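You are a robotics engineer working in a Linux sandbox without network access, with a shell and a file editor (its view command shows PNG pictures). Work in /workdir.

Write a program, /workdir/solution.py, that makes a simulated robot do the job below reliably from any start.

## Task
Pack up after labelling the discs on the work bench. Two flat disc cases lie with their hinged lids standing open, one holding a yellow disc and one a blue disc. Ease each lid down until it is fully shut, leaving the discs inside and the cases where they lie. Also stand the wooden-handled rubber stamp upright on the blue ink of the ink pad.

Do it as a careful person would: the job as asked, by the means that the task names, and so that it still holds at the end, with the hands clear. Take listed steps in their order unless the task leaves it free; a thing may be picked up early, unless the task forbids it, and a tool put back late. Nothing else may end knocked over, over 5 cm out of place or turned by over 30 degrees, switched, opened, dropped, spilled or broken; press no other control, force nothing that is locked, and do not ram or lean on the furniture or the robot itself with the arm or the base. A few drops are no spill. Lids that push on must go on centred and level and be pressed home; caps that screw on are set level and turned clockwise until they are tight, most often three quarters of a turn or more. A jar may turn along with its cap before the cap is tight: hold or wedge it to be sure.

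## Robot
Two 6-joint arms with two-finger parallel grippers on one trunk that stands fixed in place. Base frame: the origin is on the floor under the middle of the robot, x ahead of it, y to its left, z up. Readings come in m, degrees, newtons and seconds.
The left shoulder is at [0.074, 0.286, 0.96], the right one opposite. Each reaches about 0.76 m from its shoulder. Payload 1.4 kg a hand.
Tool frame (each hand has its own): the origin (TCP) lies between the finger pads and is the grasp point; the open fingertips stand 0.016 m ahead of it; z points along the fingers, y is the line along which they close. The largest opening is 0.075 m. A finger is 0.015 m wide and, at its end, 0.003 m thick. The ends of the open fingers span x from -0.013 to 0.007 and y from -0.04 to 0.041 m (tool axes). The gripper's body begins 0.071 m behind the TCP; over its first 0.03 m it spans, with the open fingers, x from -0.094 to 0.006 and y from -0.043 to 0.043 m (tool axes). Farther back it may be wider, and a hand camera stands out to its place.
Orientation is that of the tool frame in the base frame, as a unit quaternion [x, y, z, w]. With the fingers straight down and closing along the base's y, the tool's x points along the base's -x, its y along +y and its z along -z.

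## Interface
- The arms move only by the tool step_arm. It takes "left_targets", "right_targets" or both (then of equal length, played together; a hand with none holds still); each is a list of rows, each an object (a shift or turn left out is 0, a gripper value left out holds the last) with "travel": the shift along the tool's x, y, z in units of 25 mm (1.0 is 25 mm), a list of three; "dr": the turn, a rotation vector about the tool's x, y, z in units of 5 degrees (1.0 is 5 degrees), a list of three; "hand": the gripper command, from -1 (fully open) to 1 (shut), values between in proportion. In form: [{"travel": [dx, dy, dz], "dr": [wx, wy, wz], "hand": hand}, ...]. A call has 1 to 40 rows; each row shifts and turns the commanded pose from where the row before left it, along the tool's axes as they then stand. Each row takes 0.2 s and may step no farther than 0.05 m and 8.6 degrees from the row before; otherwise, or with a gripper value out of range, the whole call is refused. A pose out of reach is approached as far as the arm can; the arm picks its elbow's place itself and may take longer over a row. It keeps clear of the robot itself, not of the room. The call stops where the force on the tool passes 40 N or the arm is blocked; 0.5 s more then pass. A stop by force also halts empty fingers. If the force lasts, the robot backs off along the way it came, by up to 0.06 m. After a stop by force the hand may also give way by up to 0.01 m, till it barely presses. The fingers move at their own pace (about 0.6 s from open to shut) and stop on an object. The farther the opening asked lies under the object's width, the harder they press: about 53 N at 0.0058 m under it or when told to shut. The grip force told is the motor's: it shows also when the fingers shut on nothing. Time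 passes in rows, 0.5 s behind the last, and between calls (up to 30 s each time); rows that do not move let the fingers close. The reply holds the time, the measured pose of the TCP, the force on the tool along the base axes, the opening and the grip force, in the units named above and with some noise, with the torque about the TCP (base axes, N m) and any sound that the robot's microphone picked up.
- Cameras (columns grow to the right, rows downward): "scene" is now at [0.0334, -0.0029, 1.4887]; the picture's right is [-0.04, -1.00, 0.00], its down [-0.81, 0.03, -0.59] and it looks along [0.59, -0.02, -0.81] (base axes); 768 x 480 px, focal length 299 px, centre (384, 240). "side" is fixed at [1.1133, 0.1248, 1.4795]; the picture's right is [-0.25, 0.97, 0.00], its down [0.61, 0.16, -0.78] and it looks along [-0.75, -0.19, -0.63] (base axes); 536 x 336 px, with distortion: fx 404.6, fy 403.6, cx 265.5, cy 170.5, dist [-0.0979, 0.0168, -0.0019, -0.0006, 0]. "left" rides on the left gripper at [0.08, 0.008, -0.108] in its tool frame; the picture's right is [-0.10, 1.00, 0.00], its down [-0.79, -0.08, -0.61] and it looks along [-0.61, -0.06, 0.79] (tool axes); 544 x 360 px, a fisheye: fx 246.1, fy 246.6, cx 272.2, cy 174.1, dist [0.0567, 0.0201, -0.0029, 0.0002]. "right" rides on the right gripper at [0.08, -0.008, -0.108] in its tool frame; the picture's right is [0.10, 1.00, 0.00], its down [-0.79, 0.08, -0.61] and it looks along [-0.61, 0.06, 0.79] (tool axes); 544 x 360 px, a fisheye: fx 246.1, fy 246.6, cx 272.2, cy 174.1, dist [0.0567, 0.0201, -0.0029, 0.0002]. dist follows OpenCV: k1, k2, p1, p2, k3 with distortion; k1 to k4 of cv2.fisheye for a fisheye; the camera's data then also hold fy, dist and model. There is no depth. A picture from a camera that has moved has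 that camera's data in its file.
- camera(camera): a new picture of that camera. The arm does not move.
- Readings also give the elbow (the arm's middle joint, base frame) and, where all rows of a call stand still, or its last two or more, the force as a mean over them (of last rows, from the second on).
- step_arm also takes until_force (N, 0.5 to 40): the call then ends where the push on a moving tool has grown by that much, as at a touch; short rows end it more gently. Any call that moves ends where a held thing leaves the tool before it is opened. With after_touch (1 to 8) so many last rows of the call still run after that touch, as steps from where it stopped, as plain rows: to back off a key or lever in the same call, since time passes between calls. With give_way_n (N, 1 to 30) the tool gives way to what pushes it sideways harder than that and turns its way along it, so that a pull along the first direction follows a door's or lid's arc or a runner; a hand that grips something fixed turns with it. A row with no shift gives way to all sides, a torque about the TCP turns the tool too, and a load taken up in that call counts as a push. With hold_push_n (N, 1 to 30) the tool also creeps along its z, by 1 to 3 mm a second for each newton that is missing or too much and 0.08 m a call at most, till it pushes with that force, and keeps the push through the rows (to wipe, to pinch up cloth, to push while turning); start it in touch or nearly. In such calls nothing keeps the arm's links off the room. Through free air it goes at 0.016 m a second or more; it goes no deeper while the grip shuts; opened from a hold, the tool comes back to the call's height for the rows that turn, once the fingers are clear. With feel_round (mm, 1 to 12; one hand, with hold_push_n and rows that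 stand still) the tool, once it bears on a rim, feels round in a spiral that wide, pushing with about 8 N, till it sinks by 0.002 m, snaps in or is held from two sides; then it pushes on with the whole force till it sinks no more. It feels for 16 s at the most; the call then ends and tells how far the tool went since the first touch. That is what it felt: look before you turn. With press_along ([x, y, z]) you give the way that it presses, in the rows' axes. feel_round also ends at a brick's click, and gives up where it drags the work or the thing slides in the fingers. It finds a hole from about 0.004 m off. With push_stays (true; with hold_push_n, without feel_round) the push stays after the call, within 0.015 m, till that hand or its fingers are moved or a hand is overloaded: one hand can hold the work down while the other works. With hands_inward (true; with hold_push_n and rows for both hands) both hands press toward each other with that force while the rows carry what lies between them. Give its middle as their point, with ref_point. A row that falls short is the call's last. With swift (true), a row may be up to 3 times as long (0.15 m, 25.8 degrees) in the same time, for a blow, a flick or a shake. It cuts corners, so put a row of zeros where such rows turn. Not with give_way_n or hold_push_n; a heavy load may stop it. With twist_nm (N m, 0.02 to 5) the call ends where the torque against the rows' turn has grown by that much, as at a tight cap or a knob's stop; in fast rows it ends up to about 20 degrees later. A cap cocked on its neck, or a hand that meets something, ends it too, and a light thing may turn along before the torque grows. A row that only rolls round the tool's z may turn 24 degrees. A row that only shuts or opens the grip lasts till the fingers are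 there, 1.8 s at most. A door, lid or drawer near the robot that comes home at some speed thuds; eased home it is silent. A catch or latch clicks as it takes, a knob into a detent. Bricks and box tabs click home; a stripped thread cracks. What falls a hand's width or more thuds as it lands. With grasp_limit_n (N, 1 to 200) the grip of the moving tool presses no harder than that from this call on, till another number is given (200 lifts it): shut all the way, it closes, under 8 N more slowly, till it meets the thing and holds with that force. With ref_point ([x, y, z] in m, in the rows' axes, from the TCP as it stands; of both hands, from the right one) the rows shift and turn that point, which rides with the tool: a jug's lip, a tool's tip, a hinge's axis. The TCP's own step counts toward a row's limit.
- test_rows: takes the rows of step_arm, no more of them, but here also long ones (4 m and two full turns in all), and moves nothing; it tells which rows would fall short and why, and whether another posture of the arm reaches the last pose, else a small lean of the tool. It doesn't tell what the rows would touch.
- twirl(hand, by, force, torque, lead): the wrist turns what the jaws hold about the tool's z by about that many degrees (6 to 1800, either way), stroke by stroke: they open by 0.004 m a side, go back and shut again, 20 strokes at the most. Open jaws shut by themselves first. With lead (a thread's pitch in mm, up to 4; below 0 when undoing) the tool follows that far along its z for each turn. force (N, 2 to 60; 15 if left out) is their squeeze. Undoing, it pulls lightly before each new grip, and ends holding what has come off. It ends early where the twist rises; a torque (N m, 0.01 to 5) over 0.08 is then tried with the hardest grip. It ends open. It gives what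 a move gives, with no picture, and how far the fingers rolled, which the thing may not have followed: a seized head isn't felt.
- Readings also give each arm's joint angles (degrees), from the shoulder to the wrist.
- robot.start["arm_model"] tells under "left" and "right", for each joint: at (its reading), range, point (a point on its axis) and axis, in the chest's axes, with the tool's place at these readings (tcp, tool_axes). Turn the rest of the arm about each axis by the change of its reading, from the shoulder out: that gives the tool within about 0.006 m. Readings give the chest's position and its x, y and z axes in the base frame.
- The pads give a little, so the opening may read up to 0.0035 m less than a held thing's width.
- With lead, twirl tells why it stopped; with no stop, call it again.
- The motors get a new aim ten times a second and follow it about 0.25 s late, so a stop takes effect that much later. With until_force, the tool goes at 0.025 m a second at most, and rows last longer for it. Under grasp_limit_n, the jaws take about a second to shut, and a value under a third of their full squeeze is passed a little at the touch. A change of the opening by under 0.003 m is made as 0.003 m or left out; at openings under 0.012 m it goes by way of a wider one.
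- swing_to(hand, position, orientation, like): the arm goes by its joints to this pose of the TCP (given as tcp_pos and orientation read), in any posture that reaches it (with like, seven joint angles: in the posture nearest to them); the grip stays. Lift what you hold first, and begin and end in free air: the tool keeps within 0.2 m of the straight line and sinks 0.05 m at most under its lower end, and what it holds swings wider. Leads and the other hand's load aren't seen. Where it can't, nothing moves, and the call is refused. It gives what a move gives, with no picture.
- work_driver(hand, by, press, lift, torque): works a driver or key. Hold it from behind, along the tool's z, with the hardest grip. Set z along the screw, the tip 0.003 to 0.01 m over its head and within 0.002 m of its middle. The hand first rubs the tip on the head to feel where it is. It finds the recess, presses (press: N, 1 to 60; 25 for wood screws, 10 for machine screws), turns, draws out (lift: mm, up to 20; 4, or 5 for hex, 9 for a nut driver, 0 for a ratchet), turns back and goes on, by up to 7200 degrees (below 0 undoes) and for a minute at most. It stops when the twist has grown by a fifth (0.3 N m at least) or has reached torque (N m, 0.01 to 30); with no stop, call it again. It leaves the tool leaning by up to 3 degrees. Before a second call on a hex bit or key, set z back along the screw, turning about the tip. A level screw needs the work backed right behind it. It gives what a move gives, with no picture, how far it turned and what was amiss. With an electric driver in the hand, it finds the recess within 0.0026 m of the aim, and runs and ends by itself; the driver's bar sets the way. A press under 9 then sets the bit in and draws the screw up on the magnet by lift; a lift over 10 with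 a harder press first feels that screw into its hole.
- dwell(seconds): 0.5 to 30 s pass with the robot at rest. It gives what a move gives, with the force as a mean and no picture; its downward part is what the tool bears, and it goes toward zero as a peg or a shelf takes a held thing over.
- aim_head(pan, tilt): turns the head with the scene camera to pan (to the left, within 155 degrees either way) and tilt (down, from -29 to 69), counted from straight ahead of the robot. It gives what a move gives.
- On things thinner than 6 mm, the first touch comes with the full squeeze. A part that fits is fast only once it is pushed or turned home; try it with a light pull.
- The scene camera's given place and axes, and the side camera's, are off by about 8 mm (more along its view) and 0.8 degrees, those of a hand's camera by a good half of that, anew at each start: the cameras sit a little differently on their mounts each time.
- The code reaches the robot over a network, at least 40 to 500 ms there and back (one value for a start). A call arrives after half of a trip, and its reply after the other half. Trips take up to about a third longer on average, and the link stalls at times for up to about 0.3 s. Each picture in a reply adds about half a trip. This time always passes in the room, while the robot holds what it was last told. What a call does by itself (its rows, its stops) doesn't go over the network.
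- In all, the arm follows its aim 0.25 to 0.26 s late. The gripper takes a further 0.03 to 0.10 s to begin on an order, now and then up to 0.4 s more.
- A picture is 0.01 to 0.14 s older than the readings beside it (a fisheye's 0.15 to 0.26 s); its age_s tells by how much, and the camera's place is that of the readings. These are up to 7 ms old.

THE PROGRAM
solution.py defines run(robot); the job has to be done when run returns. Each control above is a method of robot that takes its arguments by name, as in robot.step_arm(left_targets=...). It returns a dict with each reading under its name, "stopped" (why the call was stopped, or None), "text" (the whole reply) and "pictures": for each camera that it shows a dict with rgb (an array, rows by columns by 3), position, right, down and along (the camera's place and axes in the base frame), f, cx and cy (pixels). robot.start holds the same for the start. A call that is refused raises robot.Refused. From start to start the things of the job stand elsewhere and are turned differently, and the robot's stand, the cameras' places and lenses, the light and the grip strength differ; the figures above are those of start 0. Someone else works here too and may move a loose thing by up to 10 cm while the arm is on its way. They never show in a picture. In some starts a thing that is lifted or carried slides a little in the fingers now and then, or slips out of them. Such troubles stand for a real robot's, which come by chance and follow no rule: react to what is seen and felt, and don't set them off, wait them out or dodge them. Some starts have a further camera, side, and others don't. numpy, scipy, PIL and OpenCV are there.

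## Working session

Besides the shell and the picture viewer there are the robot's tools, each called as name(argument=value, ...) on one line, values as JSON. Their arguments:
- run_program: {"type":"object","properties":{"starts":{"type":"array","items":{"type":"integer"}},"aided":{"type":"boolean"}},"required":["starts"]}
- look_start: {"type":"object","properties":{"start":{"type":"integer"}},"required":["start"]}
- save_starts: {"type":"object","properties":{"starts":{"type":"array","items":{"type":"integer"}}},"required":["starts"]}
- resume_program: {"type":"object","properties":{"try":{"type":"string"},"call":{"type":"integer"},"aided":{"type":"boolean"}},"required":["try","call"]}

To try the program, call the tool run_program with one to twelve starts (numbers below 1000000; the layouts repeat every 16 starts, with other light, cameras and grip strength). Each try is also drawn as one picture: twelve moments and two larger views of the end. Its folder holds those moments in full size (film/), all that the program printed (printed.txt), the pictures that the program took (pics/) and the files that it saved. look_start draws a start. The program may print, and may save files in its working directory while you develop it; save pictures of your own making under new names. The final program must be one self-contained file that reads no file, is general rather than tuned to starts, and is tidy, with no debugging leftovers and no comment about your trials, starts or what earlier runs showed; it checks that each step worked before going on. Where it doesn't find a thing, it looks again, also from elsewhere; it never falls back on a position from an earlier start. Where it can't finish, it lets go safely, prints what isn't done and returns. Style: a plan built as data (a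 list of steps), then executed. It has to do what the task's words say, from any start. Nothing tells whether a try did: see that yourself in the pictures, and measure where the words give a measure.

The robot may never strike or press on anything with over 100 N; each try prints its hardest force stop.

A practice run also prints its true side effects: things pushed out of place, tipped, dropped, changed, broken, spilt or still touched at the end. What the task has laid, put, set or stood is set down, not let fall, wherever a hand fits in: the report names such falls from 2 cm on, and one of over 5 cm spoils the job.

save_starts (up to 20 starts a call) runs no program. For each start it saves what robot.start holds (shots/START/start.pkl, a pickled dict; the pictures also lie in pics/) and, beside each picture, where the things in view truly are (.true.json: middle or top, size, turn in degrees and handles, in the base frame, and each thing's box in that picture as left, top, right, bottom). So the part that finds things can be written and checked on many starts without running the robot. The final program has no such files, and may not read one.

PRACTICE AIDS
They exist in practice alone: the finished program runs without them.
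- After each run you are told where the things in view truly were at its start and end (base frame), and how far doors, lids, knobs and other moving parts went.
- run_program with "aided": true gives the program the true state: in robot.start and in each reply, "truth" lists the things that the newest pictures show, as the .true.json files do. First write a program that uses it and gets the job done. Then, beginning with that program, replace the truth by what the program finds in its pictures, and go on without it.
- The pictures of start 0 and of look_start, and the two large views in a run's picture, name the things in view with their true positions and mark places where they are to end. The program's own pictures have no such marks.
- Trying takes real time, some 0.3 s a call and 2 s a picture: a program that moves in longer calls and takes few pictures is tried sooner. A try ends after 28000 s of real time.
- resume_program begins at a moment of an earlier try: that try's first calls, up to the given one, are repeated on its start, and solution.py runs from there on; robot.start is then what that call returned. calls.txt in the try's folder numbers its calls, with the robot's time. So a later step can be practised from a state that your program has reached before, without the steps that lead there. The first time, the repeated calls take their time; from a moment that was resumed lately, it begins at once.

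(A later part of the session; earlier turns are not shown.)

View /workdir/pics/a.png

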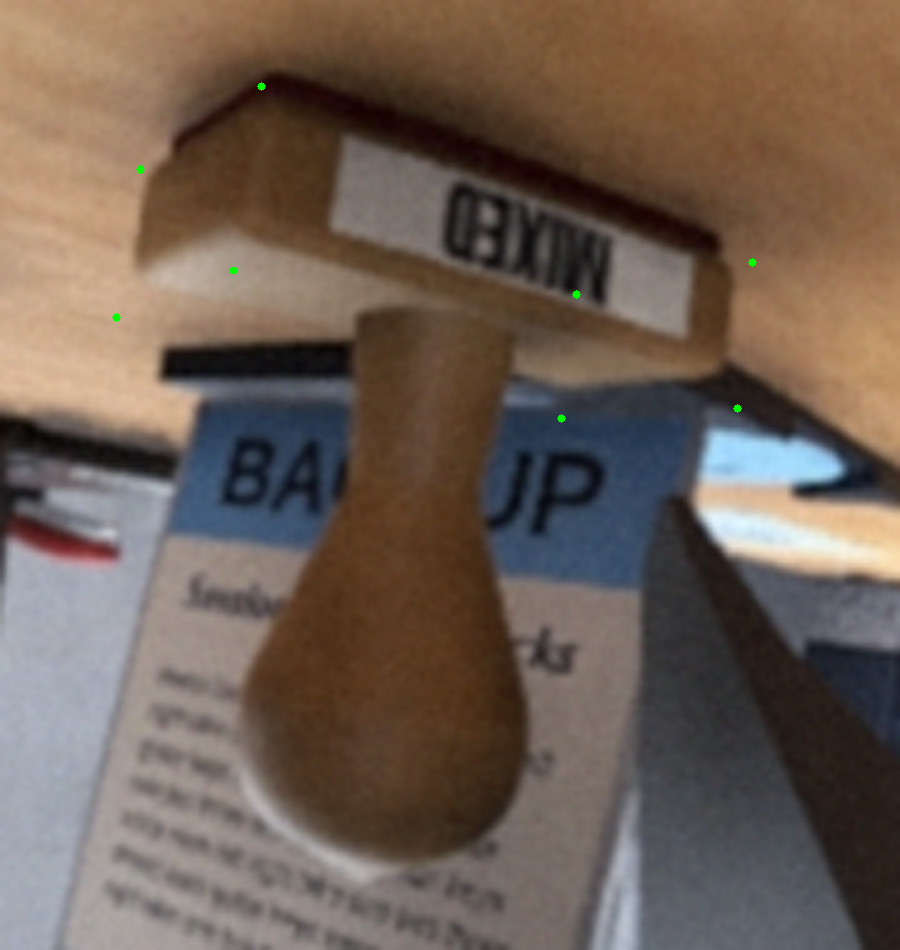

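```bash
mkdir -p /workdir/src; cd /workdir/src; cat > a_head.py <<'E'
"""Shut the two disc cases and stand the rubber stamp on the ink of the ink pad.

Poses are 4 x 4 matrices in the base frame; lengths are in metres, angles in degrees.
Things are found by fitting their outlines to pictures: roughly with the head camera, then
closely with the camera of the hand that works on them.
"""
import math
from collections import namedtuple

import cv2
import numpy as np
from scipy.spatial.transform import Rotation

BENCH_Z = 0.76
WORK_AREA = ((0.20, 0.84), (-0.42, 0.42))

# A case's frame lies on the bench under the middle of its disc, y pointing away from the hinge.
DISC_RADIUS, DISC_Z = 0.060, 0.005
CASE_BOX = ((-0.0625, -0.079, 0.0), (0.0625, 0.063, 0.012))
HINGE_Y, HINGE_Z, LID_LENGTH, LID_OPEN = -0.066, 0.010, 0.129, 100.0

# The ink's frame lies in the middle of the ink, x along its long side.
INK_HALF, INK_Z = (0.048, 0.029), 0.014
PAD_BOX = ((-0.055, -0.108, -INK_Z), (0.055, 0.108, 0.002))

# The stamp's frame lies in the middle of its sole, x along the block, z up the handle.
BLOCK_HALF, BLOCK_Z = (0.031, 0.016), (0.003, 0.017)
KNOB_Z, KNOB_WIDTH, STAMP_HEIGHT = 0.061, 0.030, 0.078
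STAMP_BOX = ((-0.031, -0.016, 0.0), (0.031, 0.016, STAMP_HEIGHT))


class Setback(Exception):
    """An attempt at a step cannot go on."""


# ---------------------------------------------------------------- geometry

def shift(x=0.0, y=0.0, z=0.0):
    """Pure translation; arrays give a stack of poses."""
    offsets = np.stack(np.broadcast_arrays(x, y, z), -1)
    poses = np.broadcast_to(np.eye(4), offsets.shape[:-1] + (4, 4)).copy()
    poses[..., :3, 3] = offsets
    return poses


def turn(axis, angle):
    """Pure rotation about the axis "x", "y" or "z"; an array gives a stack of poses."""
    angle = np.radians(angle)
    i, j = {"x": (1, 2), "y": (2, 0), "z": (0, 1)}[axis]
    poses = np.broadcast_to(np.eye(4), angle.shape + (4, 4)).copy()
    poses[..., i, i] = poses[..., j, j] = np.cos(angle)
    poses[..., j, i], poses[..., i, j] = np.sin(angle), -np.sin(angle)
    return poses


def place(pose):
    return pose[..., :3, 3]


def heading(pose):
    return math.degrees(math.atan2(pose[1, 0], pose[0, 0]))


def lean(pose):
    return math.degrees(math.acos(np.clip(pose[2, 2], -1.0, 1.0)))


def wrap(angle, period=360.0):
    return (angle + period / 2) % period - period / 2


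def carry(pose, points):
    """Points given in the pose's frame, expressed in the base frame."""
    return points @ np.swapaxes(pose[..., :3, :3], -1, -2) + pose[..., None, :3, 3]


def level(pose):
    return shift(*place(pose)) @ turn("z", heading(pose))


def apart(a, b):
    """Horizontal distance between two poses."""
    return float(np.linalg.norm((place(a) - place(b))[:2]))


def between(start, end, step, swing):
    """Poses that lead straight from start to end in steps of at most that length and angle."""
    twist = Rotation.from_matrix(start[:3, :3].T @ end[:3, :3]).as_rotvec()
    way = place(end) - place(start)
    count = max(1, math.ceil(max(np.linalg.norm(way) / step,
                                 np.degrees(np.linalg.norm(twist)) / swing) - 1e-6))
    share = np.arange(1, count + 1)[:, None] / count
    poses = shift(*(place(start) + share * way).T)
    poses[:, :3, :3] = start[:3, :3] @ Rotation.from_rotvec(share * twist).as_matrix()
    return poses


def pointing(azimuth, tilt):
    """Tool orientation: jaws level, fingers tilted from straight down toward the azimuth."""
    return turn("z", azimuth) @ turn("y", 180.0 - np.asarray(tilt, float))


E
cat > c_arm.py <<'E'
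# ---------------------------------------------------------------- the arms

UPPER_ARM, FOREARM, FOREARM_BEND, WRIST_LINK = 0.264, 0.2522, 13.76, 0.074
SHOULDER_OUT, SHOULDER_Z, TOOL_FROM_WRIST = 0.02, 0.96, (0.044, 0.0, 0.166)
JOINT_RANGE = np.array([(-140, 140), (-88, 118), (FOREARM_BEND, 175), (-88, 88), (-88, 88),
                        (-118, 118)], float)
FULL_OPENING, FINGERTIP, TRAVEL_Z = 0.075, 0.016, 1.0


def hand_spheres(opening):
    """Spheres (x, y, z, radius) in the tool frame that cover fingers, body and camera."""
    half = opening / 2
    spheres = [(0.087, 0, -0.118, 0.020), (0.055, 0, -0.125, 0.012), (0.02, 0, -0.125, 0.012),
               (-0.044, 0, -0.13, 0.036), (-0.044, 0, -0.18, 0.04), (-0.044, 0, -0.24, 0.05)]
    for side in (-1, 1):
        spheres += [(-0.002, side * (half + 0.002), 0.012, 0.004),
                    (-0.004, side * (half + 0.004), -0.005, 0.008),
                    (-0.010, side * (half + 0.007), -0.028, 0.013),
                    (-0.008, side * (half + 0.010), -0.055, 0.014),
                    (-0.045, side * (half + 0.008), -0.055, 0.014)]
        spheres += [(x, side * 0.034, -0.087, 0.018) for x in (-0.008, -0.044, -0.08)]
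    return np.array(spheres, float)


def clearance(tools, opening, obstacles):
    """Least distance from the hand, at each tool pose, to the bench and to (pose, box) pairs."""
    spheres = hand_spheres(opening)
    centres = carry(tools, spheres[:, :3])
    room = centres[..., 2] - BENCH_Z
    for pose, (low, high) in obstacles:
        local = carry(np.linalg.inv(pose), centres)
        room = np.minimum(room, np.linalg.norm(local - np.clip(local, low, high), axis=-1))
    return (room - spheres[:, 3]).min(-1)


class Link:
    """The robot's controls, with its newest readings and the sounds that it has heard."""

    def __init__(self, robot):
        self.robot, self.readings, self.sounds = robot, dict(robot.start), []
        self.cameras = set(robot.start["pictures"])

    def call(self, control, **arguments):
        try:
            reply = getattr(self.robot, control)(**arguments)
        except self.robot.Refused as refusal:
            raise Setback(f"{control} was refused: {refusal}") from refusal
        self.readings.update(reply)
        if reply.get("heard"):
            self.sounds.append(str(reply["heard"]))
        return reply

    def picture(self, camera):
        return Picture(self.call("camera", camera=camera)["pictures"][camera])


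class Arm:
    """One arm: its kinematics, the pose that it was last told (aim) and its moves."""

    def __init__(self, link, side):
        self.link, self.side = link, side
        sign = 1 if side == "left" else -1
        self.mount = np.array([0.06, 0.3 * sign, SHOULDER_Z])
        self.rest = shift(0.24, 0.45 * sign, 1.02) @ pointing(20 * sign, 0)
        self.aim = self.pose

    @property
    def pose(self):
        pose = shift(*self.link.readings[f"{self.side}_tcp_pos"])
        pose[:3, :3] = Rotation.from_quat(self.link.readings[f"{self.side}_orientation"]).as_matrix()
        return pose

    @property
    def gap(self):
        return self.link.readings[f"{self.side}_finger_gap"]

    def joints(self, tools):
        """Joint angles for tool poses; the elbow is straight where a pose lies out of reach."""
        wrist = place(tools @ shift(*-np.array(TOOL_FROM_WRIST))) - self.mount
        yaw = np.degrees(np.arctan2(wrist[..., 1], wrist[..., 0]))
        m = turn("z", -yaw) @ tools @ turn("y", -90)
        pitch = np.arctan2(-m[..., 2, 0], m[..., 0, 0])
        sway = np.arcsin(np.clip(m[..., 1, 0], -1, 1))
        roll = np.arctan2(-m[..., 1, 2], m[..., 1, 1])
        out = np.hypot(wrist[..., 0], wrist[..., 1]) - SHOULDER_OUT - WRIST_LINK * np.cos(pitch)
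        up = wrist[..., 2] + WRIST_LINK * np.sin(pitch)
        fold = np.arccos(np.clip((out ** 2 + up ** 2 - UPPER_ARM ** 2 - FOREARM ** 2)
                                 / (2 * UPPER_ARM * FOREARM), -1, 1))
        shoulder = np.degrees(np.arctan2(out, up) - np.arctan2(FOREARM * np.sin(fold),
                                                               UPPER_ARM + FOREARM * np.cos(fold)))
        elbow = np.degrees(fold) + FOREARM_BEND
        return np.stack([yaw, shoulder, elbow, wrap(np.degrees(pitch) + 90 - shoulder - elbow),
                         np.degrees(sway), np.degrees(roll)], -1)

    def tools(self, joints):
        """Tool poses for joint angles."""
        yaw, shoulder, elbow, pitch, sway, roll = np.moveaxis(joints, -1, 0)
        return (shift(*self.mount) @ turn("z", yaw) @ shift(x=SHOULDER_OUT) @ turn("y", shoulder)
                @ shift(z=UPPER_ARM) @ turn("y", elbow - FOREARM_BEND) @ shift(z=FOREARM)
                @ turn("y", pitch + FOREARM_BEND - 90) @ shift(x=WRIST_LINK) @ turn("z", sway)
                @ turn("x", roll) @ turn("y", 90) @ shift(*TOOL_FROM_WRIST))

    def slack(self, tools):
        """How far the tightest joint stays from its limit at each tool pose."""
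        joints = self.joints(tools)
        spare = np.minimum(joints - JOINT_RANGE[:, 0], JOINT_RANGE[:, 1] - joints)
        return (spare * (1, 1, 0.5, 1, 0.7, 1)).min(-1)

    def follow(self, poses, step=0.03, swing=6.0, opening=None, **options):
        """Lead the aim through the poses; tells why the arm was stopped, or None."""
        path = [self.aim]
        for pose in poses:
            path.extend(between(path[-1], pose, step, swing))
        for first in range(0, len(path) - 1, 40):
            part, rows = path[first:first + 41], []
            for before, after in zip(part, part[1:]):
                change = np.linalg.inv(before) @ after
                twist = Rotation.from_matrix(change[:3, :3]).as_rotvec(degrees=True)
                rows.append({"travel": (place(change) / 0.025).tolist(), "dr": (twist / 5).tolist()})
                if opening is not None:
                    rows[-1]["hand"] = 1 - 2 * opening / FULL_OPENING
            stopped = self.link.call("step_arm", **{f"{self.side}_targets": rows}, **options)["stopped"]
            self.aim = part[-1]
            if not stopped and np.linalg.norm(place(self.pose) - place(self.aim)) > 0.04:
                stopped = "it fell short"
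            if stopped:
                self.aim = self.pose
                return stopped
        return None

    def move(self, poses, **options):
        stopped = self.follow(poses, **options)
        if stopped:
            raise Setback(f"the {self.side} arm was stopped: {stopped}")

    def reach(self, target, tolerance=0.002, step=0.012, rounds=3):
        """Bring the measured pose to the target, aiming past it by what the soft joints lag."""
        self.move([target, target], step=step, swing=4.0)
        for _ in range(rounds):
            miss = place(target) - place(self.pose)
            if np.linalg.norm(miss) < tolerance:
                break
            aim = shift(*np.clip(place(self.aim) + miss - place(target), -0.018, 0.018)) @ target
            self.move([aim, aim], step=step)

    def grip(self, opening, rows=4, **options):
        self.move([self.aim] * rows, opening=opening, **options)

    def overhead(self, pose):
        """A pose at travelling height over this one, drawn in as far as the reach needs."""
        inward = (self.mount - place(pose))[:2]
        share = np.linspace(0, 0.4, 21)
        raised = shift(share * inward[0], share * inward[1], max(0.0, TRAVEL_Z - pose[2, 3])) @ pose
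        slack = self.slack(raised)
        return raised[np.argmax(slack >= min(12.0, slack.max()))]

    def travel(self, target, opening=None):
        """Rise, swing over by the joints and come down to the target."""
        start, end = self.overhead(self.aim), self.overhead(target)
        first, last = self.joints(start), self.joints(end)
        share = np.linspace(0, 1, 2 + int(np.abs(last - first).max() / 5))[1:-1, None]
        arc = self.tools(first + share * (last - first))
        arc[:, 2, 3] = np.maximum(arc[:, 2, 3], TRAVEL_Z)
        self.move([start, *arc, end, target], step=0.04, swing=8.0, opening=opening)

    def park(self):
        if np.linalg.norm(place(self.aim) - place(self.rest)) > 0.02:
            self.travel(self.rest)


E
cat > /workdir/t_kin.py <<'E'
import pickle,numpy as np
exec(open('src/a_head.py').read()+open('src/c_arm.py').read())
np.set_printoptions(precision=2,suppress=True,linewidth=200)
class R: pass
for s in (0,3):
    r=R(); r.start=pickle.load(open(f'shots/{s}/start.pkl','rb')); l=Link(r)
    for side in('left','right'):
        a=Arm(l,side); q=a.joints(a.pose); print(q,r.start[side+'_joint angles'],np.abs(a.tools(q)-a.pose).max(),a.slack(a.pose),a.joints(a.rest),a.slack(a.rest))
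E
cd /workdir; python3 t_kin.py
```

```text
[-44.94  18.95  76.47  84.01  -0.41 -44.72] [44.9, 18.9, 0.0, 76.4, 84.1, 89.5, 44.7] 7.875644580934704e-16 3.985861329899649 [36.71  1.41 94.12 84.47 -0.   16.71] 3.5349672370006147
[-39.86   4.15  95.06  80.58  -0.43 -39.74] [-39.8, 4.1, 0.0, 95.0, 80.6, 90.5, -39.7] 2.6064220226551527e-16 7.416901030200506 [-36.71   1.41  94.12  84.47   0.   -16.71] 3.5349672370006147
[-30.35  14.77  81.99  82.79  -0.54 -30.35] [30.3, 14.8, 0.0, 81.9, 82.9, 89.5, 30.3] 4.839878497975292e-16 5.2139207648612 [36.71  1.41 94.12 84.47 -0.   16.71] 3.5349672370006147
[-32.02   5.46  93.64  80.6   -0.49 -31.79] [-32.0, 5.4, 0.0, 93.6, 80.7, 90.5, -31.8] 4.496050884025826e-16 7.402924806517603 [-36.71   1.41  94.12  84.47   0.   -16.71] 3.5349672370006147
```

```bash
cd /workdir/src; sed -i 's/@ pointing(20 \* sign, 0)/@ pointing(25 * sign, 12)/' c_arm.py; cat > d_plan.py <<'E'
# ---------------------------------------------------------------- choosing the moves

PUSH_RADIUS, PUSH_END, CARRY_HEIGHT, STAND_OFF = 0.098, 13.0, 0.034, 0.075
KNOB_IN_TOOL = (-0.005, 0.0, -0.003)

Push = namedtuple("Push", "arm attitude")
Transfer = namedtuple("Transfer", "arm grasp target cost")


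def push_path(case, attitude):
    """Tool poses that take the shut fingertips from behind the lid along its arc."""
    angles = np.radians(np.linspace(90, PUSH_END, 12))
    y = HINGE_Y + np.r_[-0.07, PUSH_RADIUS * np.cos(angles)]
    z = HINGE_Z + np.r_[PUSH_RADIUS, PUSH_RADIUS * np.sin(angles)]
    tips = place(case @ shift(0, y, z))
    return shift(*tips.T) @ attitude[..., None, :, :] @ shift(z=-FINGERTIP)


def plan_push(arms, case, obstacles):
    """The arm and tool attitude that follow the lid's arc with most room to spare."""
    azimuth, tilt = (grid.ravel() for grid in np.meshgrid(np.arange(-180, 180, 5), np.arange(15, 61, 5)))
    attitudes = pointing(azimuth, tilt)
    paths = push_path(case, attitudes)
    lean_in = attitudes[:, :3, 2] @ case[:3, 1]
    room = clearance(paths, 0.0, obstacles).min(-1)
    options = []
    for arm in arms:
        slack = arm.slack(np.concatenate([shift(z=0.06) @ paths[:, :1], paths], 1)).min(-1)
        cost = (np.maximum(0, 16 - slack) / 8 + np.maximum(0, 0.025 - room) / 0.008
                + np.abs(lean_in - 0.25) * 3 + tilt / 60)
        cost[(slack < 3) | (room < 0.008) | (lean_in < -0.1)] = np.inf
        options.append((cost.min(), Push(arm, attitudes[cost.argmin()])))
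    cost, push = min(options, key=lambda option: option[0])
    if not np.isfinite(cost):
        raise Setback("no hand can follow the lid's arc")
    return push


def backed_off(tool, distance):
    """The tool drawn back along its fingers, and raised a little."""
    return shift(z=0.3 * distance) @ tool @ shift(z=-distance)


def at_height(stamp, height):
    return shift(z=BENCH_Z + height - stamp[2, 3]) @ stamp


def grasps():
    """Tool poses in the stamp's frame that pinch the knob across, with their tilts."""
    around, tilt = (grid.ravel() for grid in np.meshgrid(np.arange(0, 360, 4), np.arange(20, 67, 3)))
    return shift(z=KNOB_Z) @ pointing(around, tilt) @ shift(*-np.array(KNOB_IN_TOOL)), tilt


def plan_transfer(arms, stamp, targets, obstacles):
    """The easiest (arm, grasp, target) that takes the stamp to one of the (pose, cost) targets."""
    grasp, tilt = grasps()
    best = None
    for arm in arms:
        def strain(pose):
            tool = pose @ grasp
            tools = np.stack([tool, backed_off(tool, STAND_OFF), at_height(pose, CARRY_HEIGHT + 0.01) @ grasp], 1)
            slack = arm.slack(tools).min(-1)
            room = clearance(tools[:, :2], FULL_OPENING, obstacles).min(-1)
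            cost = (np.maximum(0, 25 - slack) / 12) ** 2 + (np.maximum(0, 0.025 - room) / 0.01) ** 2
            return np.where((slack < 3) | (room < 0.004), np.inf, cost)

        at_start = strain(stamp) + ((tilt - 45) / 30) ** 2
        for target, extra in targets:
            cost = at_start + strain(target) + extra
            if np.isfinite(cost.min()) and (best is None or cost.min() < best.cost):
                best = Transfer(arm, grasp[cost.argmin()], target, float(cost.min()))
    return best


E
cat > /workdir/t_plan.py <<'E'
import pickle,json,glob,numpy as np,time
exec(''.join(open(f'src/{f}.py').read() for f in('a_head','c_arm','d_plan')))
np.set_printoptions(precision=0,suppress=True,linewidth=200)
class R: pass
def truth(s):
    T={}
    for f in glob.glob(f'shots/{s}/pics/*.true.json'):
        for t in json.load(open(f))['things']: T[t['name']]=t
    st=T['rubber stamp']; stamp=shift(*st['centre'][:2],0.76)@turn('z',st['yaw'])
    p=T['ink pad']; ink=shift(*p['top'])@turn('z',p['yaw']) if 'top' in p else shift(*p['centre'][:2],0.774)@turn('z',p['yaw'])@shift(y=-0.036)
    cs=[shift(T[n]['pivot'][0],T[n]['pivot'][1]+0.066,0.76) for n in('mix disc case lid','backup disc case lid')]
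    return stamp,ink,cs
if __name__=='__main__':
  for s in range(16):
    r=R(); r.start=pickle.load(open(f'shots/{s}/start.pkl','rb')); l=Link(r); arms=[Arm(l,x) for x in('left','right')]
    stamp,ink,cs=truth(s)
    o=f'{s:2d} '
    for c in cs:
        p=plan_push(arms,c,[(stamp,STAMP_BOX),(ink,PAD_BOX)]); z=p.attitude[:3,2]
        o+=f'{p.arm.side[0]} az {np.degrees(np.arctan2(z[1],z[0])):.0f} t {np.degrees(np.arccos(-z[2])):.0f} | '
    ob=[(c,CASE_BOX) for c in cs]+[(ink,PAD_BOX)]
    t=plan_transfer(arms,stamp,[(ink@turn('z',f+d),(d/6)**2) for f in(0,180) for d in(-6,0,6)],ob)
    if t is None: print(o,None); continue
    a,b=stamp@t.grasp,t.target@t.grasp
    print(o,t.arm.side[0],f'cost {t.cost:.1f} tilt {np.degrees(np.arccos(-t.grasp[2,2])):.0f} d {wrap(heading(t.target)-heading(ink),180):.0f}',t.arm.joints(a),t.arm.joints(b),1000*clearance(np.array([a,b]),0.075,ob))
E
cd /workdir; python3 t_plan.py
```

```text
 0 r az 45 t 20 | l az 20 t 40 |  r cost 0.0 tilt 47 d 0 [ 56.  21. 128.   9. -42.  58.] [ 17.  57.  63.  24. -32.  36.] [45. 43.]
 1 r az 45 t 20 | l az 20 t 40 |  r cost 0.0 tilt 44 d 0 [ 32.  36. 105.   2. -24.  28.] [ 25.  54.  68.  21. -26.  30.] [44. 42.]
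 2 r az 35 t 25 | l az 20 t 50 |  r cost 1.9 tilt 59 d 0 [ 63.  34. 111.  26. -59.  79.] [18. 74. 39.  9. 15. -9.] [21. 27.]
 3 r az 45 t 20 | l az 30 t 30 |  r cost 0.0 tilt 44 d 0 [ 67.  44.  87.  31. -41.  64.] [ 34.  53.  69.  20. -24.  27.] [44. 42.]
 4 r az 45 t 20 | l az 5 t 30 |  r cost 0.5 tilt 56 d 0 [ 40.  41. 100.  14.  51. -58.] [22. 67. 52.  5. -0.  0.] [29. 34.]
 5 r az 45 t 20 | l az 20 t 40 |  r cost 0.3 tilt 56 d 0 [ 53.  34. 118. -24. -26.  19.] [20. 64. 58.  3. -3.  2.] [29. 31.]
 6 r az 35 t 25 | l az 20 t 50 |  r cost 2.2 tilt 59 d 0 [ 46.  27. 124.   8. -57.  66.] [19. 76. 36.  9. -0.  0.] [21. 35.]
 7 r az 45 t 20 | l az 25 t 35 |  l cost 0.1 tilt 53 d 0 [-34.  34. 116. -22. -10.   8.] [-23.  60.  63.   4.  -8.   6.] [37. 39.]
 8 r az 45 t 20 | l az 20 t 40 |  l cost 0.0 tilt 44 d 0 [-42.  43.  90.  14. -31.  39.] [-32.  54.  68.  23. -28.  33.] [28. 42.]
 9 r az 45 t 20 | l az 20 t 40 |  r cost 0.3 tilt 56 d 0 [ 32.  30. 123. -18.  38. -32.] [19. 64. 56.  4. 11. -8.] [29. 37.]
10 r az 45 t 20 | l az 10 t 35 |  l cost 0.0 tilt 44 d 0 [-26.  23. 122.  20. -42.  68.] [-29.  53.  69.  22. -27.  32.] [44. 42.]
11 r az 45 t 20 | l az 25 t 35 |  r cost 0.1 tilt 53 d 0 [ 69.  26. 122.  20. -52.  74.] [ 16.  59.  65.   6.  19. -15.] [37. 39.]
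12 r az 45 t 20 | l az 25 t 35 |  l cost 0.6 tilt 56 d 0 [-50.  37. 104.  24.  55. -72.] [-23.  68.  50.   6.  -1.   1.] [29. 32.]
13 r az 35 t 25 | l az 20 t 50 |  r cost 0.0 tilt 50 d 0 [ 24.  29. 114.  25.  49. -75.] [27. 58. 64.  8. -7.  6.] [44. 43.]
14 r az 45 t 20 | l az 20 t 40 |  r cost 0.0 tilt 44 d 0 [ 45.  34. 106.   9. -33.  42.] [ 31.  52.  69.  29. -34.  45.] [37. 42.]
15 r az 45 t 20 | l az 20 t 40 |  r cost 0.0 tilt 50 d 0 [ 26.  28. 116.  26.  49. -77.] [ 28.  57.  67.   7. -13.  11.] [44. 43.]
```

```bash
cd /workdir/src; cat > b_stub.py <<'E'
class Picture:
    def __init__(self, data): self.data = data

E
cat > x_log.py <<'E'

# ==== development wrapper (not part of the solution)
import pickle as _pickle, traceback as _tb
class _Rec:
    def __init__(s, robot):
        s._r=robot; s.start=robot.start; s.Refused=robot.Refused; s.log=[('start',{},robot.start)]; s.T={}; s._see(robot.start)
    def _see(s,r):
        for t in r.get('truth',[]) or []:
            s.T[t['name']+('/top' if 'top' in t else '')]=t
    def __getattr__(s,n):
        f=getattr(s._r,n)
        def g(**k):
            r=f(**k); s.log.append((n,k,r)); s._see(r); return r
        return g
    def note(s,tag,**k): s.log.append(('note',dict(tag=tag,**k),{}))
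_run=run
def run(robot):
    rec=_Rec(robot)
    try: _run(rec)
    finally: _pickle.dump(rec.log,open('log.pkl','wb'))
E
cat > e_aided.py <<'E'
np.set_printoptions(precision=1,suppress=True,linewidth=200)
def run(robot):
    link=Link(robot); arms=[Arm(link,s) for s in('left','right')]
    def stamp_():
        st=robot.T['rubber stamp']; return shift(*st['centre'][:2],st['foot_top_z'][0])@turn('z',st['yaw'])
    def ink_():
        p=robot.T.get('ink pad/top')
        if p: return shift(*p['top'])@turn('z',p['yaw'])
        p=robot.T['ink pad']; return shift(*p['centre'][:2],0.774)@turn('z',p['yaw'])@shift(y=-0.036)
    def case_(n):
        t=robot.T[n+' disc case lid']; return shift(*t['pivot'][:2],0.76)@turn('z',math.degrees(math.atan2(t['axis'][1],t['axis'][0])))@shift(y=0.066)
    def shot(tag,cam,**k): robot.note(tag,**k); link.picture(cam)
    def rep(tag,arm):
        st=robot.T['rubber stamp']; k=np.array(st['handles'][0]); e=(np.linalg.inv(arm.pose)@[*k,1])[:3]*1000
        print(tag,link.readings['time_s'],'knob_in_tool',e,'tilt',st['tilt'],'foot',st['foot_top_z'][0],'gap',arm.gap,'lag',(place(arm.pose)-place(arm.aim))*1000,'F',link.readings[arm.side+'_force'],link.sounds); link.sounds=[]
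    for a in arms: a.park()
    link.call('aim_head',pan=0,tilt=55)
    shot('survey','scene')
    for n in('mix','backup'):
        case=case_(n)
        push=plan_push(arms,case,[(stamp_(),STAMP_BOX),(ink_(),PAD_BOX)]); arm=push.arm
        path=push_path(case,push.attitude)
        arm.travel(shift(z=0.09)@path[0],opening=0.0); shot('lid_hover',arm.side,case=n); shot('lid_hover_s','scene',case=n)
        arm.move([path[0]]*2,step=0.02); shot('lid_start',arm.side,case=n)
        arm.move(path[1:],step=0.007); arm.move([arm.aim]*3); shot('lid_end',arm.side,case=n)
        print(n,robot.T[n+' disc case lid']['now'],link.sounds); link.sounds=[]
        arm.park(); shot('survey','scene')
    stamp,ink=stamp_(),ink_()
    ob=[(case_(n),CASE_BOX) for n in('mix','backup')]+[(ink,PAD_BOX)]
    t=plan_transfer(arms,stamp,[(ink@turn('z',f+d),(d/6)**2) for f in(0,180) for d in(-6,0,6)],ob); arm=t.arm
    arm.travel(shift(z=0.05)@backed_off(stamp@t.grasp,STAND_OFF),opening=FULL_OPENING); shot('pre0',arm.side); shot('pre0_s','scene')
    for d in (STAND_OFF,0.03,0.0):
        if apart(stamp_(),stamp)>0.005: print('STAMP MOVED',place(stamp_())-place(stamp),d); return
        arm.reach(backed_off(stamp@t.grasp,d)); shot('pre',arm.side,d=d); rep('pre',arm)
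    arm.grip(0.0,grasp_limit_n=45); rep('grip',arm); shot('held',arm.side)
    arm.reach(at_height(stamp,CARRY_HEIGHT)@t.grasp,tolerance=0.003,step=0.008); shot('lifted',arm.side); rep('lifted',arm)
    over=at_height(t.target,CARRY_HEIGHT)
    way=between(at_height(stamp,CARRY_HEIGHT),over,0.015,4)@t.grasp
    n=len(way); k=max(0,n-6)
    if k: arm.move(way[:k])
    arm.move([arm.aim]); shot('before',arm.side); rep('before',arm)
    if apart(ink_(),ink)>0.005: print('INK MOVED',place(ink_())-place(ink))
    arm.move(way[k:]); rep('over0',arm); arm.reach(over@t.grasp); shot('over',arm.side); shot('over_s','scene'); rep('over',arm)
    for i in range(12):
        z=arm.pose[2,3]
        arm.move([shift(z=-0.004)@arm.aim]*2); rep('down',arm)
        if arm.pose[2,3]-arm.aim[2,3]>0.016: break
    shot('down',arm.side)
    arm.grip(FULL_OPENING); rep('open',arm); shot('open',arm.side)
    arm.move([backed_off(arm.aim,STAND_OFF)]*2,step=0.012); shot('after',arm.side)
    arm.park(); shot('final','scene')
    print('end',(np.linalg.inv(ink_())@stamp_())[:3,3]*1000,wrap(heading(stamp_())-heading(ink_()),180),robot.T['rubber stamp']['tilt'])
E
cat a_head.py b_stub.py c_arm.py d_plan.py e_aided.py x_log.py > ../solution.py
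```

```text
(no output)
```

run_program(starts=[6,3], aided=true)

```text
start 6: the program ran to its end; ended at 99 s after 63 calls; force stops 0; side effects: none; picture: runs/006_start6/film.png
truly, at the start (base frame, m): mix disc case lid middle [0.55, -0.297, 0.833], turned to 100.0 degrees (shut 0.0, open 170.0); backup disc case lid middle [0.55, 0.053, 0.833], turned to 100.0 degrees (shut 0.0, open 170.0); rubber stamp middle [0.394, -0.119, 0.799], turned 149.0 degrees; ink pad top [0.729, -0.066, 0.774], turned 19.0 degrees; backup disc case middle [0.55, 0.122, 0.764], turned -180.0 degrees; backup disc middle [0.55, 0.13, 0.765], turned -180.0 degrees
truly, at the end (base frame, m): mix disc case lid middle [0.55, -0.221, 0.77], turned to -0.0 degrees (shut 0.0, open 170.0); backup disc case lid middle [0.55, 0.128, 0.77], turned to -0.0 degrees (shut 0.0, open 170.0); rubber stamp middle [0.725, -0.065, 0.813], turned -161.0 degrees; ink pad top [0.736, -0.065, 0.774], turned 21.0 degrees
truly, parts that move: mix disc case lid turns from 0 (shut) to 170 (open) degrees: 100 at the start, -0 to 100 on the way, -0 at the end; backup disc case lid turns from 0 (shut) to 170 (open) degrees: 100 at the start, -0 to 100 on the way, -0 at the end; desk fan vanes turns from 0 (shut) to 180 (open) degrees: -0 at the start, -0 to -0 on the way, -0 at the end; desk fan speed dial turns from 0 (shut) to 120 (open) degrees: 0 at the start, 0 to 0 on the way, 0 at the end; left charger contact spring slides from 0 (shut) to 4 (open) mm: -0 at the start, -0 to -0 on the way, -0 at the end; black hub tooth slides from 0 (shut) to 2 (open) mm: -0 at the start, -0 to -0 on the way, -0 at the end; spray bottle trigger turns from 0 (shut) to 20 (open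) degrees: -0 at the start, -0 to -0 on the way, -0 at the end; kitchen scale tare button slides from 0 (shut) to 2 (open) mm: -0 at the start, -0 to -0 on the way, -0 at the end
mix -0.0 ['click']
backup -0.0 ['click']
pre 58.4 knob_in_tool [12.1 -0.5 83.5] tilt 0 foot 0.76 gap 0.075 lag [-1.4  2.6  1.2] F [0.6, 1.6, 0.8] []
pre 61.5 knob_in_tool [ 2.8 -0.  31.7] tilt 0 foot 0.76 gap 0.075 lag [1.5 1.3 5.1] F [-1.5, -3.0, 2.8] []
pre 64.1 knob_in_tool [-4.9 -0.2 -2.9] tilt 0 foot 0.76 gap 0.075 lag [1.3 2.1 5. ] F [-1.7, 1.0, 1.9] []
grip 67.1 knob_in_tool [-7.5 -3.8 -4.9] tilt 3 foot 0.76 gap 0.0284 lag [1.5 2.1 2.8] F [-0.4, 1.6, 2.0] []
lifted 70.2 knob_in_tool [-7.2 -3.2 -4.4] tilt 1 foot 0.795 gap 0.0282 lag [-1.8 -2.  -6.8] F [0.5, -1.0, -3.3] []
before 75.3 knob_in_tool [-0.4 -1.7 -4.6] tilt 5 foot 0.79 gap 0.0282 lag [-3.   0.9  2.1] F [-6.4, -1.9, 0.0] []
over0 77.3 knob_in_tool [20.2 -2.1 -3.1] tilt 7 foot 0.775 gap 0.0282 lag [-0.5  2.2  5.7] F [-16.2, -4.9, 0.4] []
over 79.5 knob_in_tool [ 3.7 -2.4 -7. ] tilt 6 foot 0.787 gap 0.0282 lag [-0.8  2.6  4.2] F [2.7, 1.8, -0.2] []
down 80.9 knob_in_tool [ 3.7 -1.9 -6.8] tilt 6 foot 0.785 gap 0.0282 lag [-0.8  2.1  6.2] F [-1.5, 0.6, 1.6] []
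down 82.0 knob_in_tool [ 3.1 -2.  -6.2] tilt 6 foot 0.774 gap 0.0282 lag [-2.6  0.9 -1. ] F [1.4, 0.4, 0.1] []
down 83.0 knob_in_tool [ 3.9 -1.9 -6.2] tilt 6 foot 0.774 gap 0.0282 lag [-1.2  0.9  2.7] F [2.5, 1.4, 1.6] []
down 84.1 knob_in_tool [ 3.6 -2.  -6.4] tilt 6 foot 0.774 gap 0.0282 lag [-1.2  1.1  6.3] F [-1.1, 0.1, 1.3] []
down 85.1 knob_in_tool [ 2.5 -2.4 -6.5] tilt 6 foot 0.774 gap 0.0282 lag [0.2 1.3 9.5] F [-14.6, -4.3, 2.3] []
down 86.2 knob_in_tool [ 2.6 -1.6 -6.1] tilt 6 foot 0.774 gap 0.0282 lag [ 1.2  1.4 13.8] F [5.9, 3.0, 1.3] []
down 87.3 knob_in_tool [ 2.5 -2.  -7. ] tilt 5 foot 0.774 gap 0.0282 lag [ 2.8  2.1 17.3] F [0.9, 1.6, 2.2] []
open 89.3 knob_in_tool [-4.2  3.5 -8.3] tilt 0 foot 0.774 gap 0.075 lag [0.4 1.1 8.8] F [-9.2, -2.7, 1.5] []
end [-10.3   3.9   0. ] -2.0 0

start 3: the program crashed; ended at 66 s after 36 calls; force stops 0; side effects: none; picture: runs/006_start3/film.png
truly, at the start (base frame, m): mix disc case lid middle [0.5, -0.247, 0.833], turned to 100.0 degrees (shut 0.0, open 170.0); backup disc case lid middle [0.5, 0.103, 0.833], turned to 100.0 degrees (shut 0.0, open 170.0); rubber stamp middle [0.323, 0.107, 0.799], turned -92.0 degrees; ink pad top [0.573, -0.011, 0.774], turned -89.0 degrees; backup disc case middle [0.5, 0.172, 0.764], turned -180.0 degrees; backup disc middle [0.5, 0.18, 0.765], turned -180.0 degrees; ink pad middle [0.609, -0.01, 0.768], turned -89.0 degrees; mix disc case middle [0.5, -0.178, 0.764], turned -180.0 degrees; mix disc middle [0.5, -0.17, 0.765], turned -180.0 degrees
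truly, at the end (base frame, m): mix disc case lid middle [0.5, -0.172, 0.77], turned to -0.0 degrees (shut 0.0, open 170.0); backup disc case lid middle [0.5, 0.178, 0.77], turned to -0.0 degrees (shut 0.0, open 170.0); rubber stamp middle [0.323, 0.107, 0.799], turned -92.0 degrees; ink pad top [0.573, -0.011, 0.774], turned -89.0 degrees; backup disc case middle [0.5, 0.172, 0.764], turned 180.0 degrees; backup disc middle [0.5, 0.18, 0.765], turned 180.0 degrees; ink pad middle [0.609, -0.01, 0.768], turned -89.0 degrees; mix disc middle [0.5, -0.17, 0.765], turned 180.0 degrees; mix disc case middle [0.5, -0.178, 0.764], turned 180.0 degrees; track sheet middle [0.58, 0.44, 0.76], turned -86.0 degrees
truly, parts that move: mix disc case lid turns from 0 (shut) to 170 (open) degrees: 100 at the start, -0 to 100 on the way, -0 at the end; backup disc case lid turns from 0 (shut) to 170 (open) degrees: 100 at the start, -0 to 100 on the way, -0 at the end; desk fan vanes turns from 0 (shut) to 180 (open) degrees: -0 at the start, -0 to -0 on the way, -0 at the end; desk fan speed dial turns from 0 (shut) to 120 (open) degrees: 0 at the start, 0 to 0 on the way, 0 at the end; left charger contact spring slides from 0 (shut) to 4 (open) mm: -0 at the start, -0 to -0 on the way, -0 at the end; kitchen scale tare button slides from 0 (shut) to 2 (open) mm: -0 at the start, -0 to -0 on the way, -0 at the end
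mix -0.0 ['click']
backup -0.0 ['click']
pre 59.7 knob_in_tool [ 8.7 -1.1 87.4] tilt 0 foot 0.76 gap 0.0745 lag [-0.1  1.5  7.5] F [-0.9, 0.0, 1.2] []
pre 64.8 knob_in_tool [ 5.8 -0.6 38. ] tilt 0 foot 0.76 gap 0.0745 lag [-0.3  1.4 24.3] F [-1.0, -0.3, 1.6] []
Traceback (most recent call last):
  File "solution.py", line 420, in run
    try: _run(rec)
         ~~~~^^^^^
  File "solution.py", line 383, in run
    arm.reach(backed_off(stamp@t.grasp,d)); shot('pre',arm.side,d=d); rep('pre',arm)
    ~~~~~~~~~^^^^^^^^^^^^^^^^^^^^^^^^^^^^^
  File "solution.py", line 243, in reach
    self.move([target, target], step=step, swing=4.0)
    ~~~~~~~~~^^^^^^^^^^^^^^^^^^^^^^^^^^^^^^^^^^^^^^^^
  File "solution.py", line 239, in move
    raise Setback(f"the {self.side} arm was stopped: {stopped}")
<run_path>.Setback: the right arm was stopped: it fell short
```

```bash
cd /workdir; cat > showlog.py <<'E'
import pickle,sys,numpy as np
L=pickle.load(open(sys.argv[1]+'/log.pkl','rb')); side=sys.argv[2]; a,b=int(sys.argv[3]),int(sys.argv[4])
i=0
for n,k,r in L:
    if n=='note':
        if a<=i<=b: print('   note',k['tag'])
        continue
    if n!='start': i+=1
    if a<=i<=b and side+'_tcp_pos' in r:
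        std={'stopped','text','time_s','truth','pictures','chest position','chest axes','head pan, tilt'}
        ex={x:r[x] for x in r if x not in std and not x.startswith(('left','right'))}
        print(i,n,len(k.get(side+'_targets',[])),r['time_s'],r[side+'_tcp_pos'],r[side+'_joint angles'],r[side+'_force'],r[side+'_finger_gap'],r['stopped'],ex)
E
python3 showlog.py runs/006_start3 right 24 40; python3 showlog.py runs/006_start6 right 36 56
```

```text
25 step_arm 26 56.0 [0.2707, 0.1141, 0.9448] [73.0, 34.4, 0.0, 71.7, 61.1, 132.1, 72.0] [0.7, 7.7, 1.6] 0.0745 None {}
   note pre0
   note pre0_s
28 step_arm 6 58.5 [0.2698, 0.1122, 0.9008] [73.0, 34.7, 0.0, 81.3, 50.7, 132.1, 72.1] [-1.3, 0.9, 1.8] 0.0745 None {}
29 step_arm 2 59.7 [0.2691, 0.1108, 0.8903] [73.1, 35.1, 0.0, 83.1, 48.7, 132.1, 72.1] [-0.9, 0.0, 1.2] 0.0745 None {}
   note pre
31 step_arm 6 61.9 [0.3007, 0.109, 0.8536] [69.4, 38.8, 0.0, 86.3, 38.6, 132.0, 67.4] [-0.8, 1.5, 1.5] 0.0745 None {}
32 step_arm 2 62.9 [0.3006, 0.1089, 0.8523] [69.4, 39.0, 0.0, 86.3, 38.5, 132.0, 67.4] [-0.9, 1.1, 1.5] 0.0745 None {}
33 step_arm 2 63.8 [0.3006, 0.1089, 0.8523] [69.4, 39.0, 0.0, 86.3, 38.5, 132.0, 67.4] [-0.9, 0.6, 3.2] 0.0745 None {}
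34 step_arm 2 64.8 [0.3006, 0.1088, 0.8522] [69.4, 39.0, 0.0, 86.3, 38.5, 132.0, 67.4] [-1.0, -0.3, 1.6] 0.0745 None {}
   note pre
36 step_arm 4 66.0 [0.3007, 0.1088, 0.8521] [69.3, 39.0, 0.0, 86.3, 38.5, 132.0, 67.4] [-1.8, -0.1, 0.9] 0.0745 None {}
37 step_arm 4 67.1 [0.3943, -0.1188, 0.8131] [46.4, 27.3, 0.0, 125.1, 6.8, 146.8, 66.2] [-0.4, 1.6, 2.0] 0.0284 None {}
   note held
39 step_arm 6 69.1 [0.3916, -0.1216, 0.843] [46.4, 22.5, 0.0, 122.8, 15.6, 146.8, 66.0] [1.2, 1.1, -3.1] 0.0282 None {}
40 step_arm 2 70.2 [0.3946, -0.1184, 0.8485] [46.4, 22.4, 0.0, 121.3, 17.1, 146.8, 66.0] [0.5, -1.0, -3.3] 0.0282 None {}
   note lifted
42 step_arm 17 74.5 [0.6382, -0.079, 0.8513] [24.5, 49.0, 0.0, 82.9, -9.5, 105.9, 10.1] [-10.0, -4.5, 0.9] 0.0282 None {}
43 step_arm 1 75.3 [0.6386, -0.0789, 0.8513] [24.5, 49.1, 0.0, 82.7, -9.5, 106.0, 10.1] [-6.4, -1.9, 0.0] 0.0282 None {}
   note before
45 step_arm 6 77.3 [0.7285, -0.0638, 0.8549] [19.5, 73.4, 0.0, 35.1, 12.1, 90.5, 0.3] [-16.2, -4.9, 0.4] 0.0282 None {}
46 step_arm 2 78.5 [0.7275, -0.0642, 0.8519] [19.6, 73.8, 0.0, 34.5, 12.8, 90.5, 0.3] [-10.2, -2.8, 1.5] 0.0282 None {}
47 step_arm 2 79.5 [0.7297, -0.0652, 0.8506] [19.4, 74.7, 0.0, 33.2, 13.1, 90.5, 0.3] [2.7, 1.8, -0.2] 0.0282 None {}
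   note over
   note over_s
50 step_arm 2 80.9 [0.7297, -0.0657, 0.8486] [19.4, 74.9, 0.0, 33.0, 13.1, 90.5, 0.3] [-1.5, 0.6, 1.6] 0.0282 None {}
51 step_arm 2 82.0 [0.7279, -0.0669, 0.8374] [19.3, 75.3, 0.0, 34.4, 12.1, 90.4, 0.3] [1.4, 0.4, 0.1] 0.0282 None {}
52 step_arm 2 83.0 [0.7293, -0.0669, 0.8371] [19.3, 75.3, 0.0, 34.7, 11.2, 90.4, 0.3] [2.5, 1.4, 1.6] 0.0282 None {}
53 step_arm 2 84.1 [0.7293, -0.0667, 0.8367] [19.3, 75.3, 0.0, 34.8, 11.0, 90.4, 0.3] [-1.1, 0.1, 1.3] 0.0282 None {}
54 step_arm 2 85.1 [0.7307, -0.0665, 0.8359] [19.3, 75.4, 0.0, 35.2, 10.1, 90.4, 0.3] [-14.6, -4.3, 2.3] 0.0282 None {}
55 step_arm 2 86.2 [0.7317, -0.0664, 0.8362] [19.3, 75.6, 0.0, 35.0, 9.7, 90.4, 0.3] [5.9, 3.0, 1.3] 0.0282 None {}
56 step_arm 2 87.3 [0.7333, -0.0657, 0.8357] [19.3, 75.7, 0.0, 35.3, 8.7, 90.4, 0.3] [0.9, 1.6, 2.2] 0.0282 None {}
   note down
```

View /workdir/runs/006_start3/film.png

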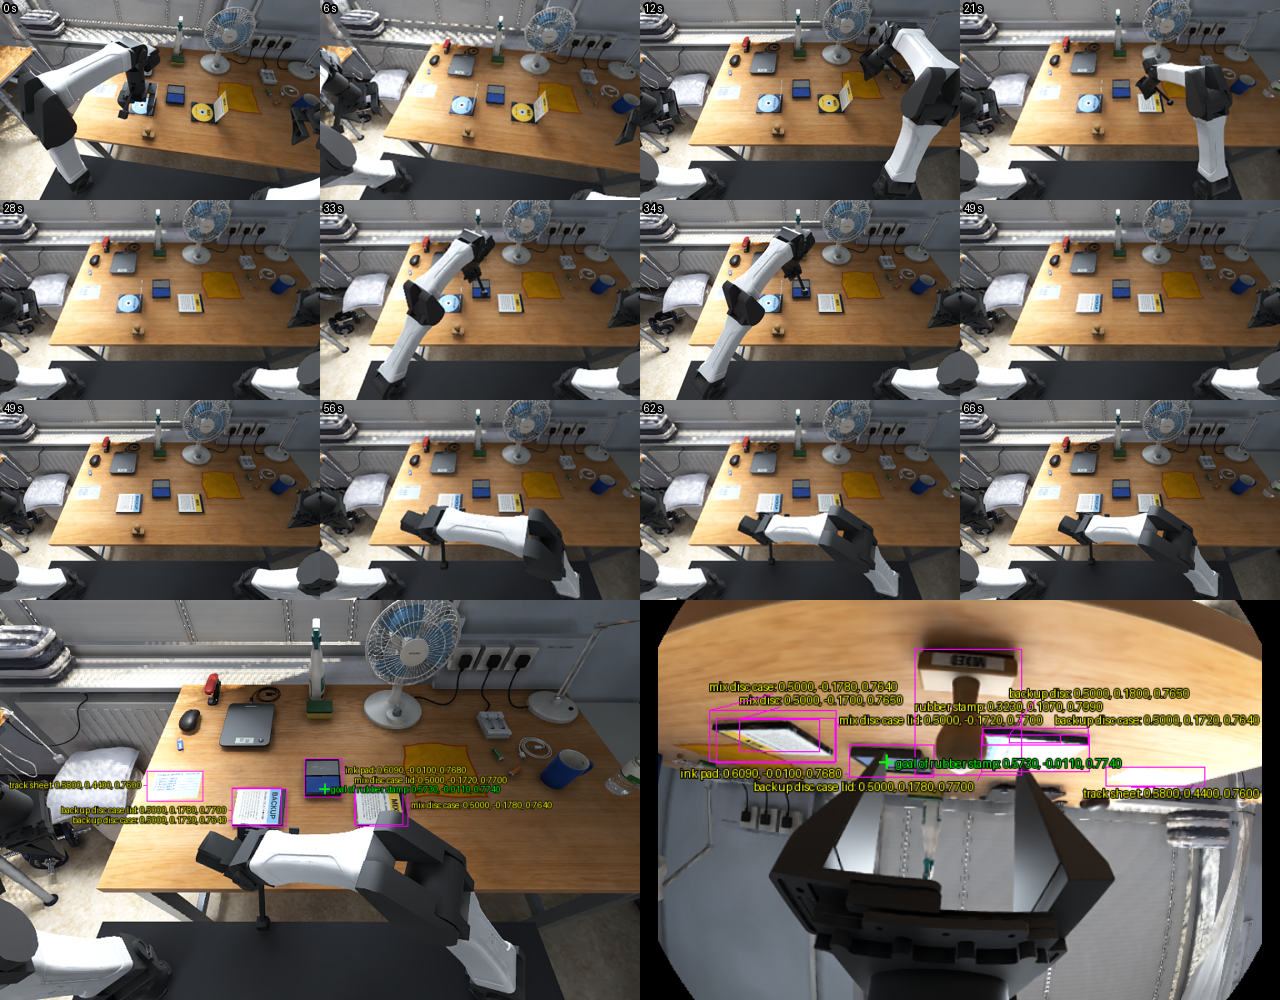

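```bash
cd /workdir/src; cat > e_exp.py <<'E'
np.set_printoptions(precision=1,suppress=True,linewidth=200)
def run(robot):
    robot.start.setdefault('pictures',{})
    link=Link(robot); link.call('dwell',seconds=0.5); arm=Arm(link,'right')
    def rep(tag):
        st=robot.T['rubber stamp']; k=np.array(st['handles'][0]); e=(np.linalg.inv(arm.pose)@[*k,1])[:3]*1000
        print(tag,link.readings['time_s'],'kit',e,'tilt',st['tilt'],'knobz',k[2],'z',arm.pose[2,3],'aimz %.4f'%arm.aim[2,3],'el',link.readings['right_joint angles'][3])
    A=shift(z=0.02)@arm.aim; arm.move([A]); rep('A')
    B=shift(0.729-A[0,3],-0.065-A[1,3],0)@turn('z',0)@A
    B=shift(*place(B))@pointing(19,59)
    for step in (0.015,0.006):
        arm.move([B],step=step); rep('B %g'%step)
        for i in range(4):
            link.call('test_rows',right_targets=[{}]); rep('   t')
        link.call('dwell',seconds=0.5); rep('   d')
        arm.move([A],step=step); rep('A')
    for P in between(A,B,0.012,4):
        arm.move([P]); rep('s')
    # probe of the trunk's keep-out zone
    left=Arm(link,'left')
    for x in (0.22,0.26,0.28,0.30,0.32,0.34,0.36):
      for y in (0.1,):
        o=[]
        for z in (0.80,0.82,0.84,0.86,0.88,0.90,0.92):
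            T=shift(x,y,z)@pointing(-10,44); V=shift(x,y,1.0)@pointing(-10,44)
            rows=[];P=left.aim
            for Q in (V,T):
                c=np.linalg.inv(P)@Q; rows.append({'travel':(place(c)/0.025).tolist(),'dr':(Rotation.from_matrix(c[:3,:3]).as_rotvec(degrees=True)/5).tolist()}); P=Q
            t=link.call('test_rows',left_targets=rows)['text']
            o.append('ok' if 'every row' in t else 'NO')
            if x==0.28 and z==0.82: print(t)
        print(x,y,o)
E
cat a_head.py b_stub.py c_arm.py d_plan.py e_exp.py x_log.py > ../solution.py
```

```text
(no output)
```

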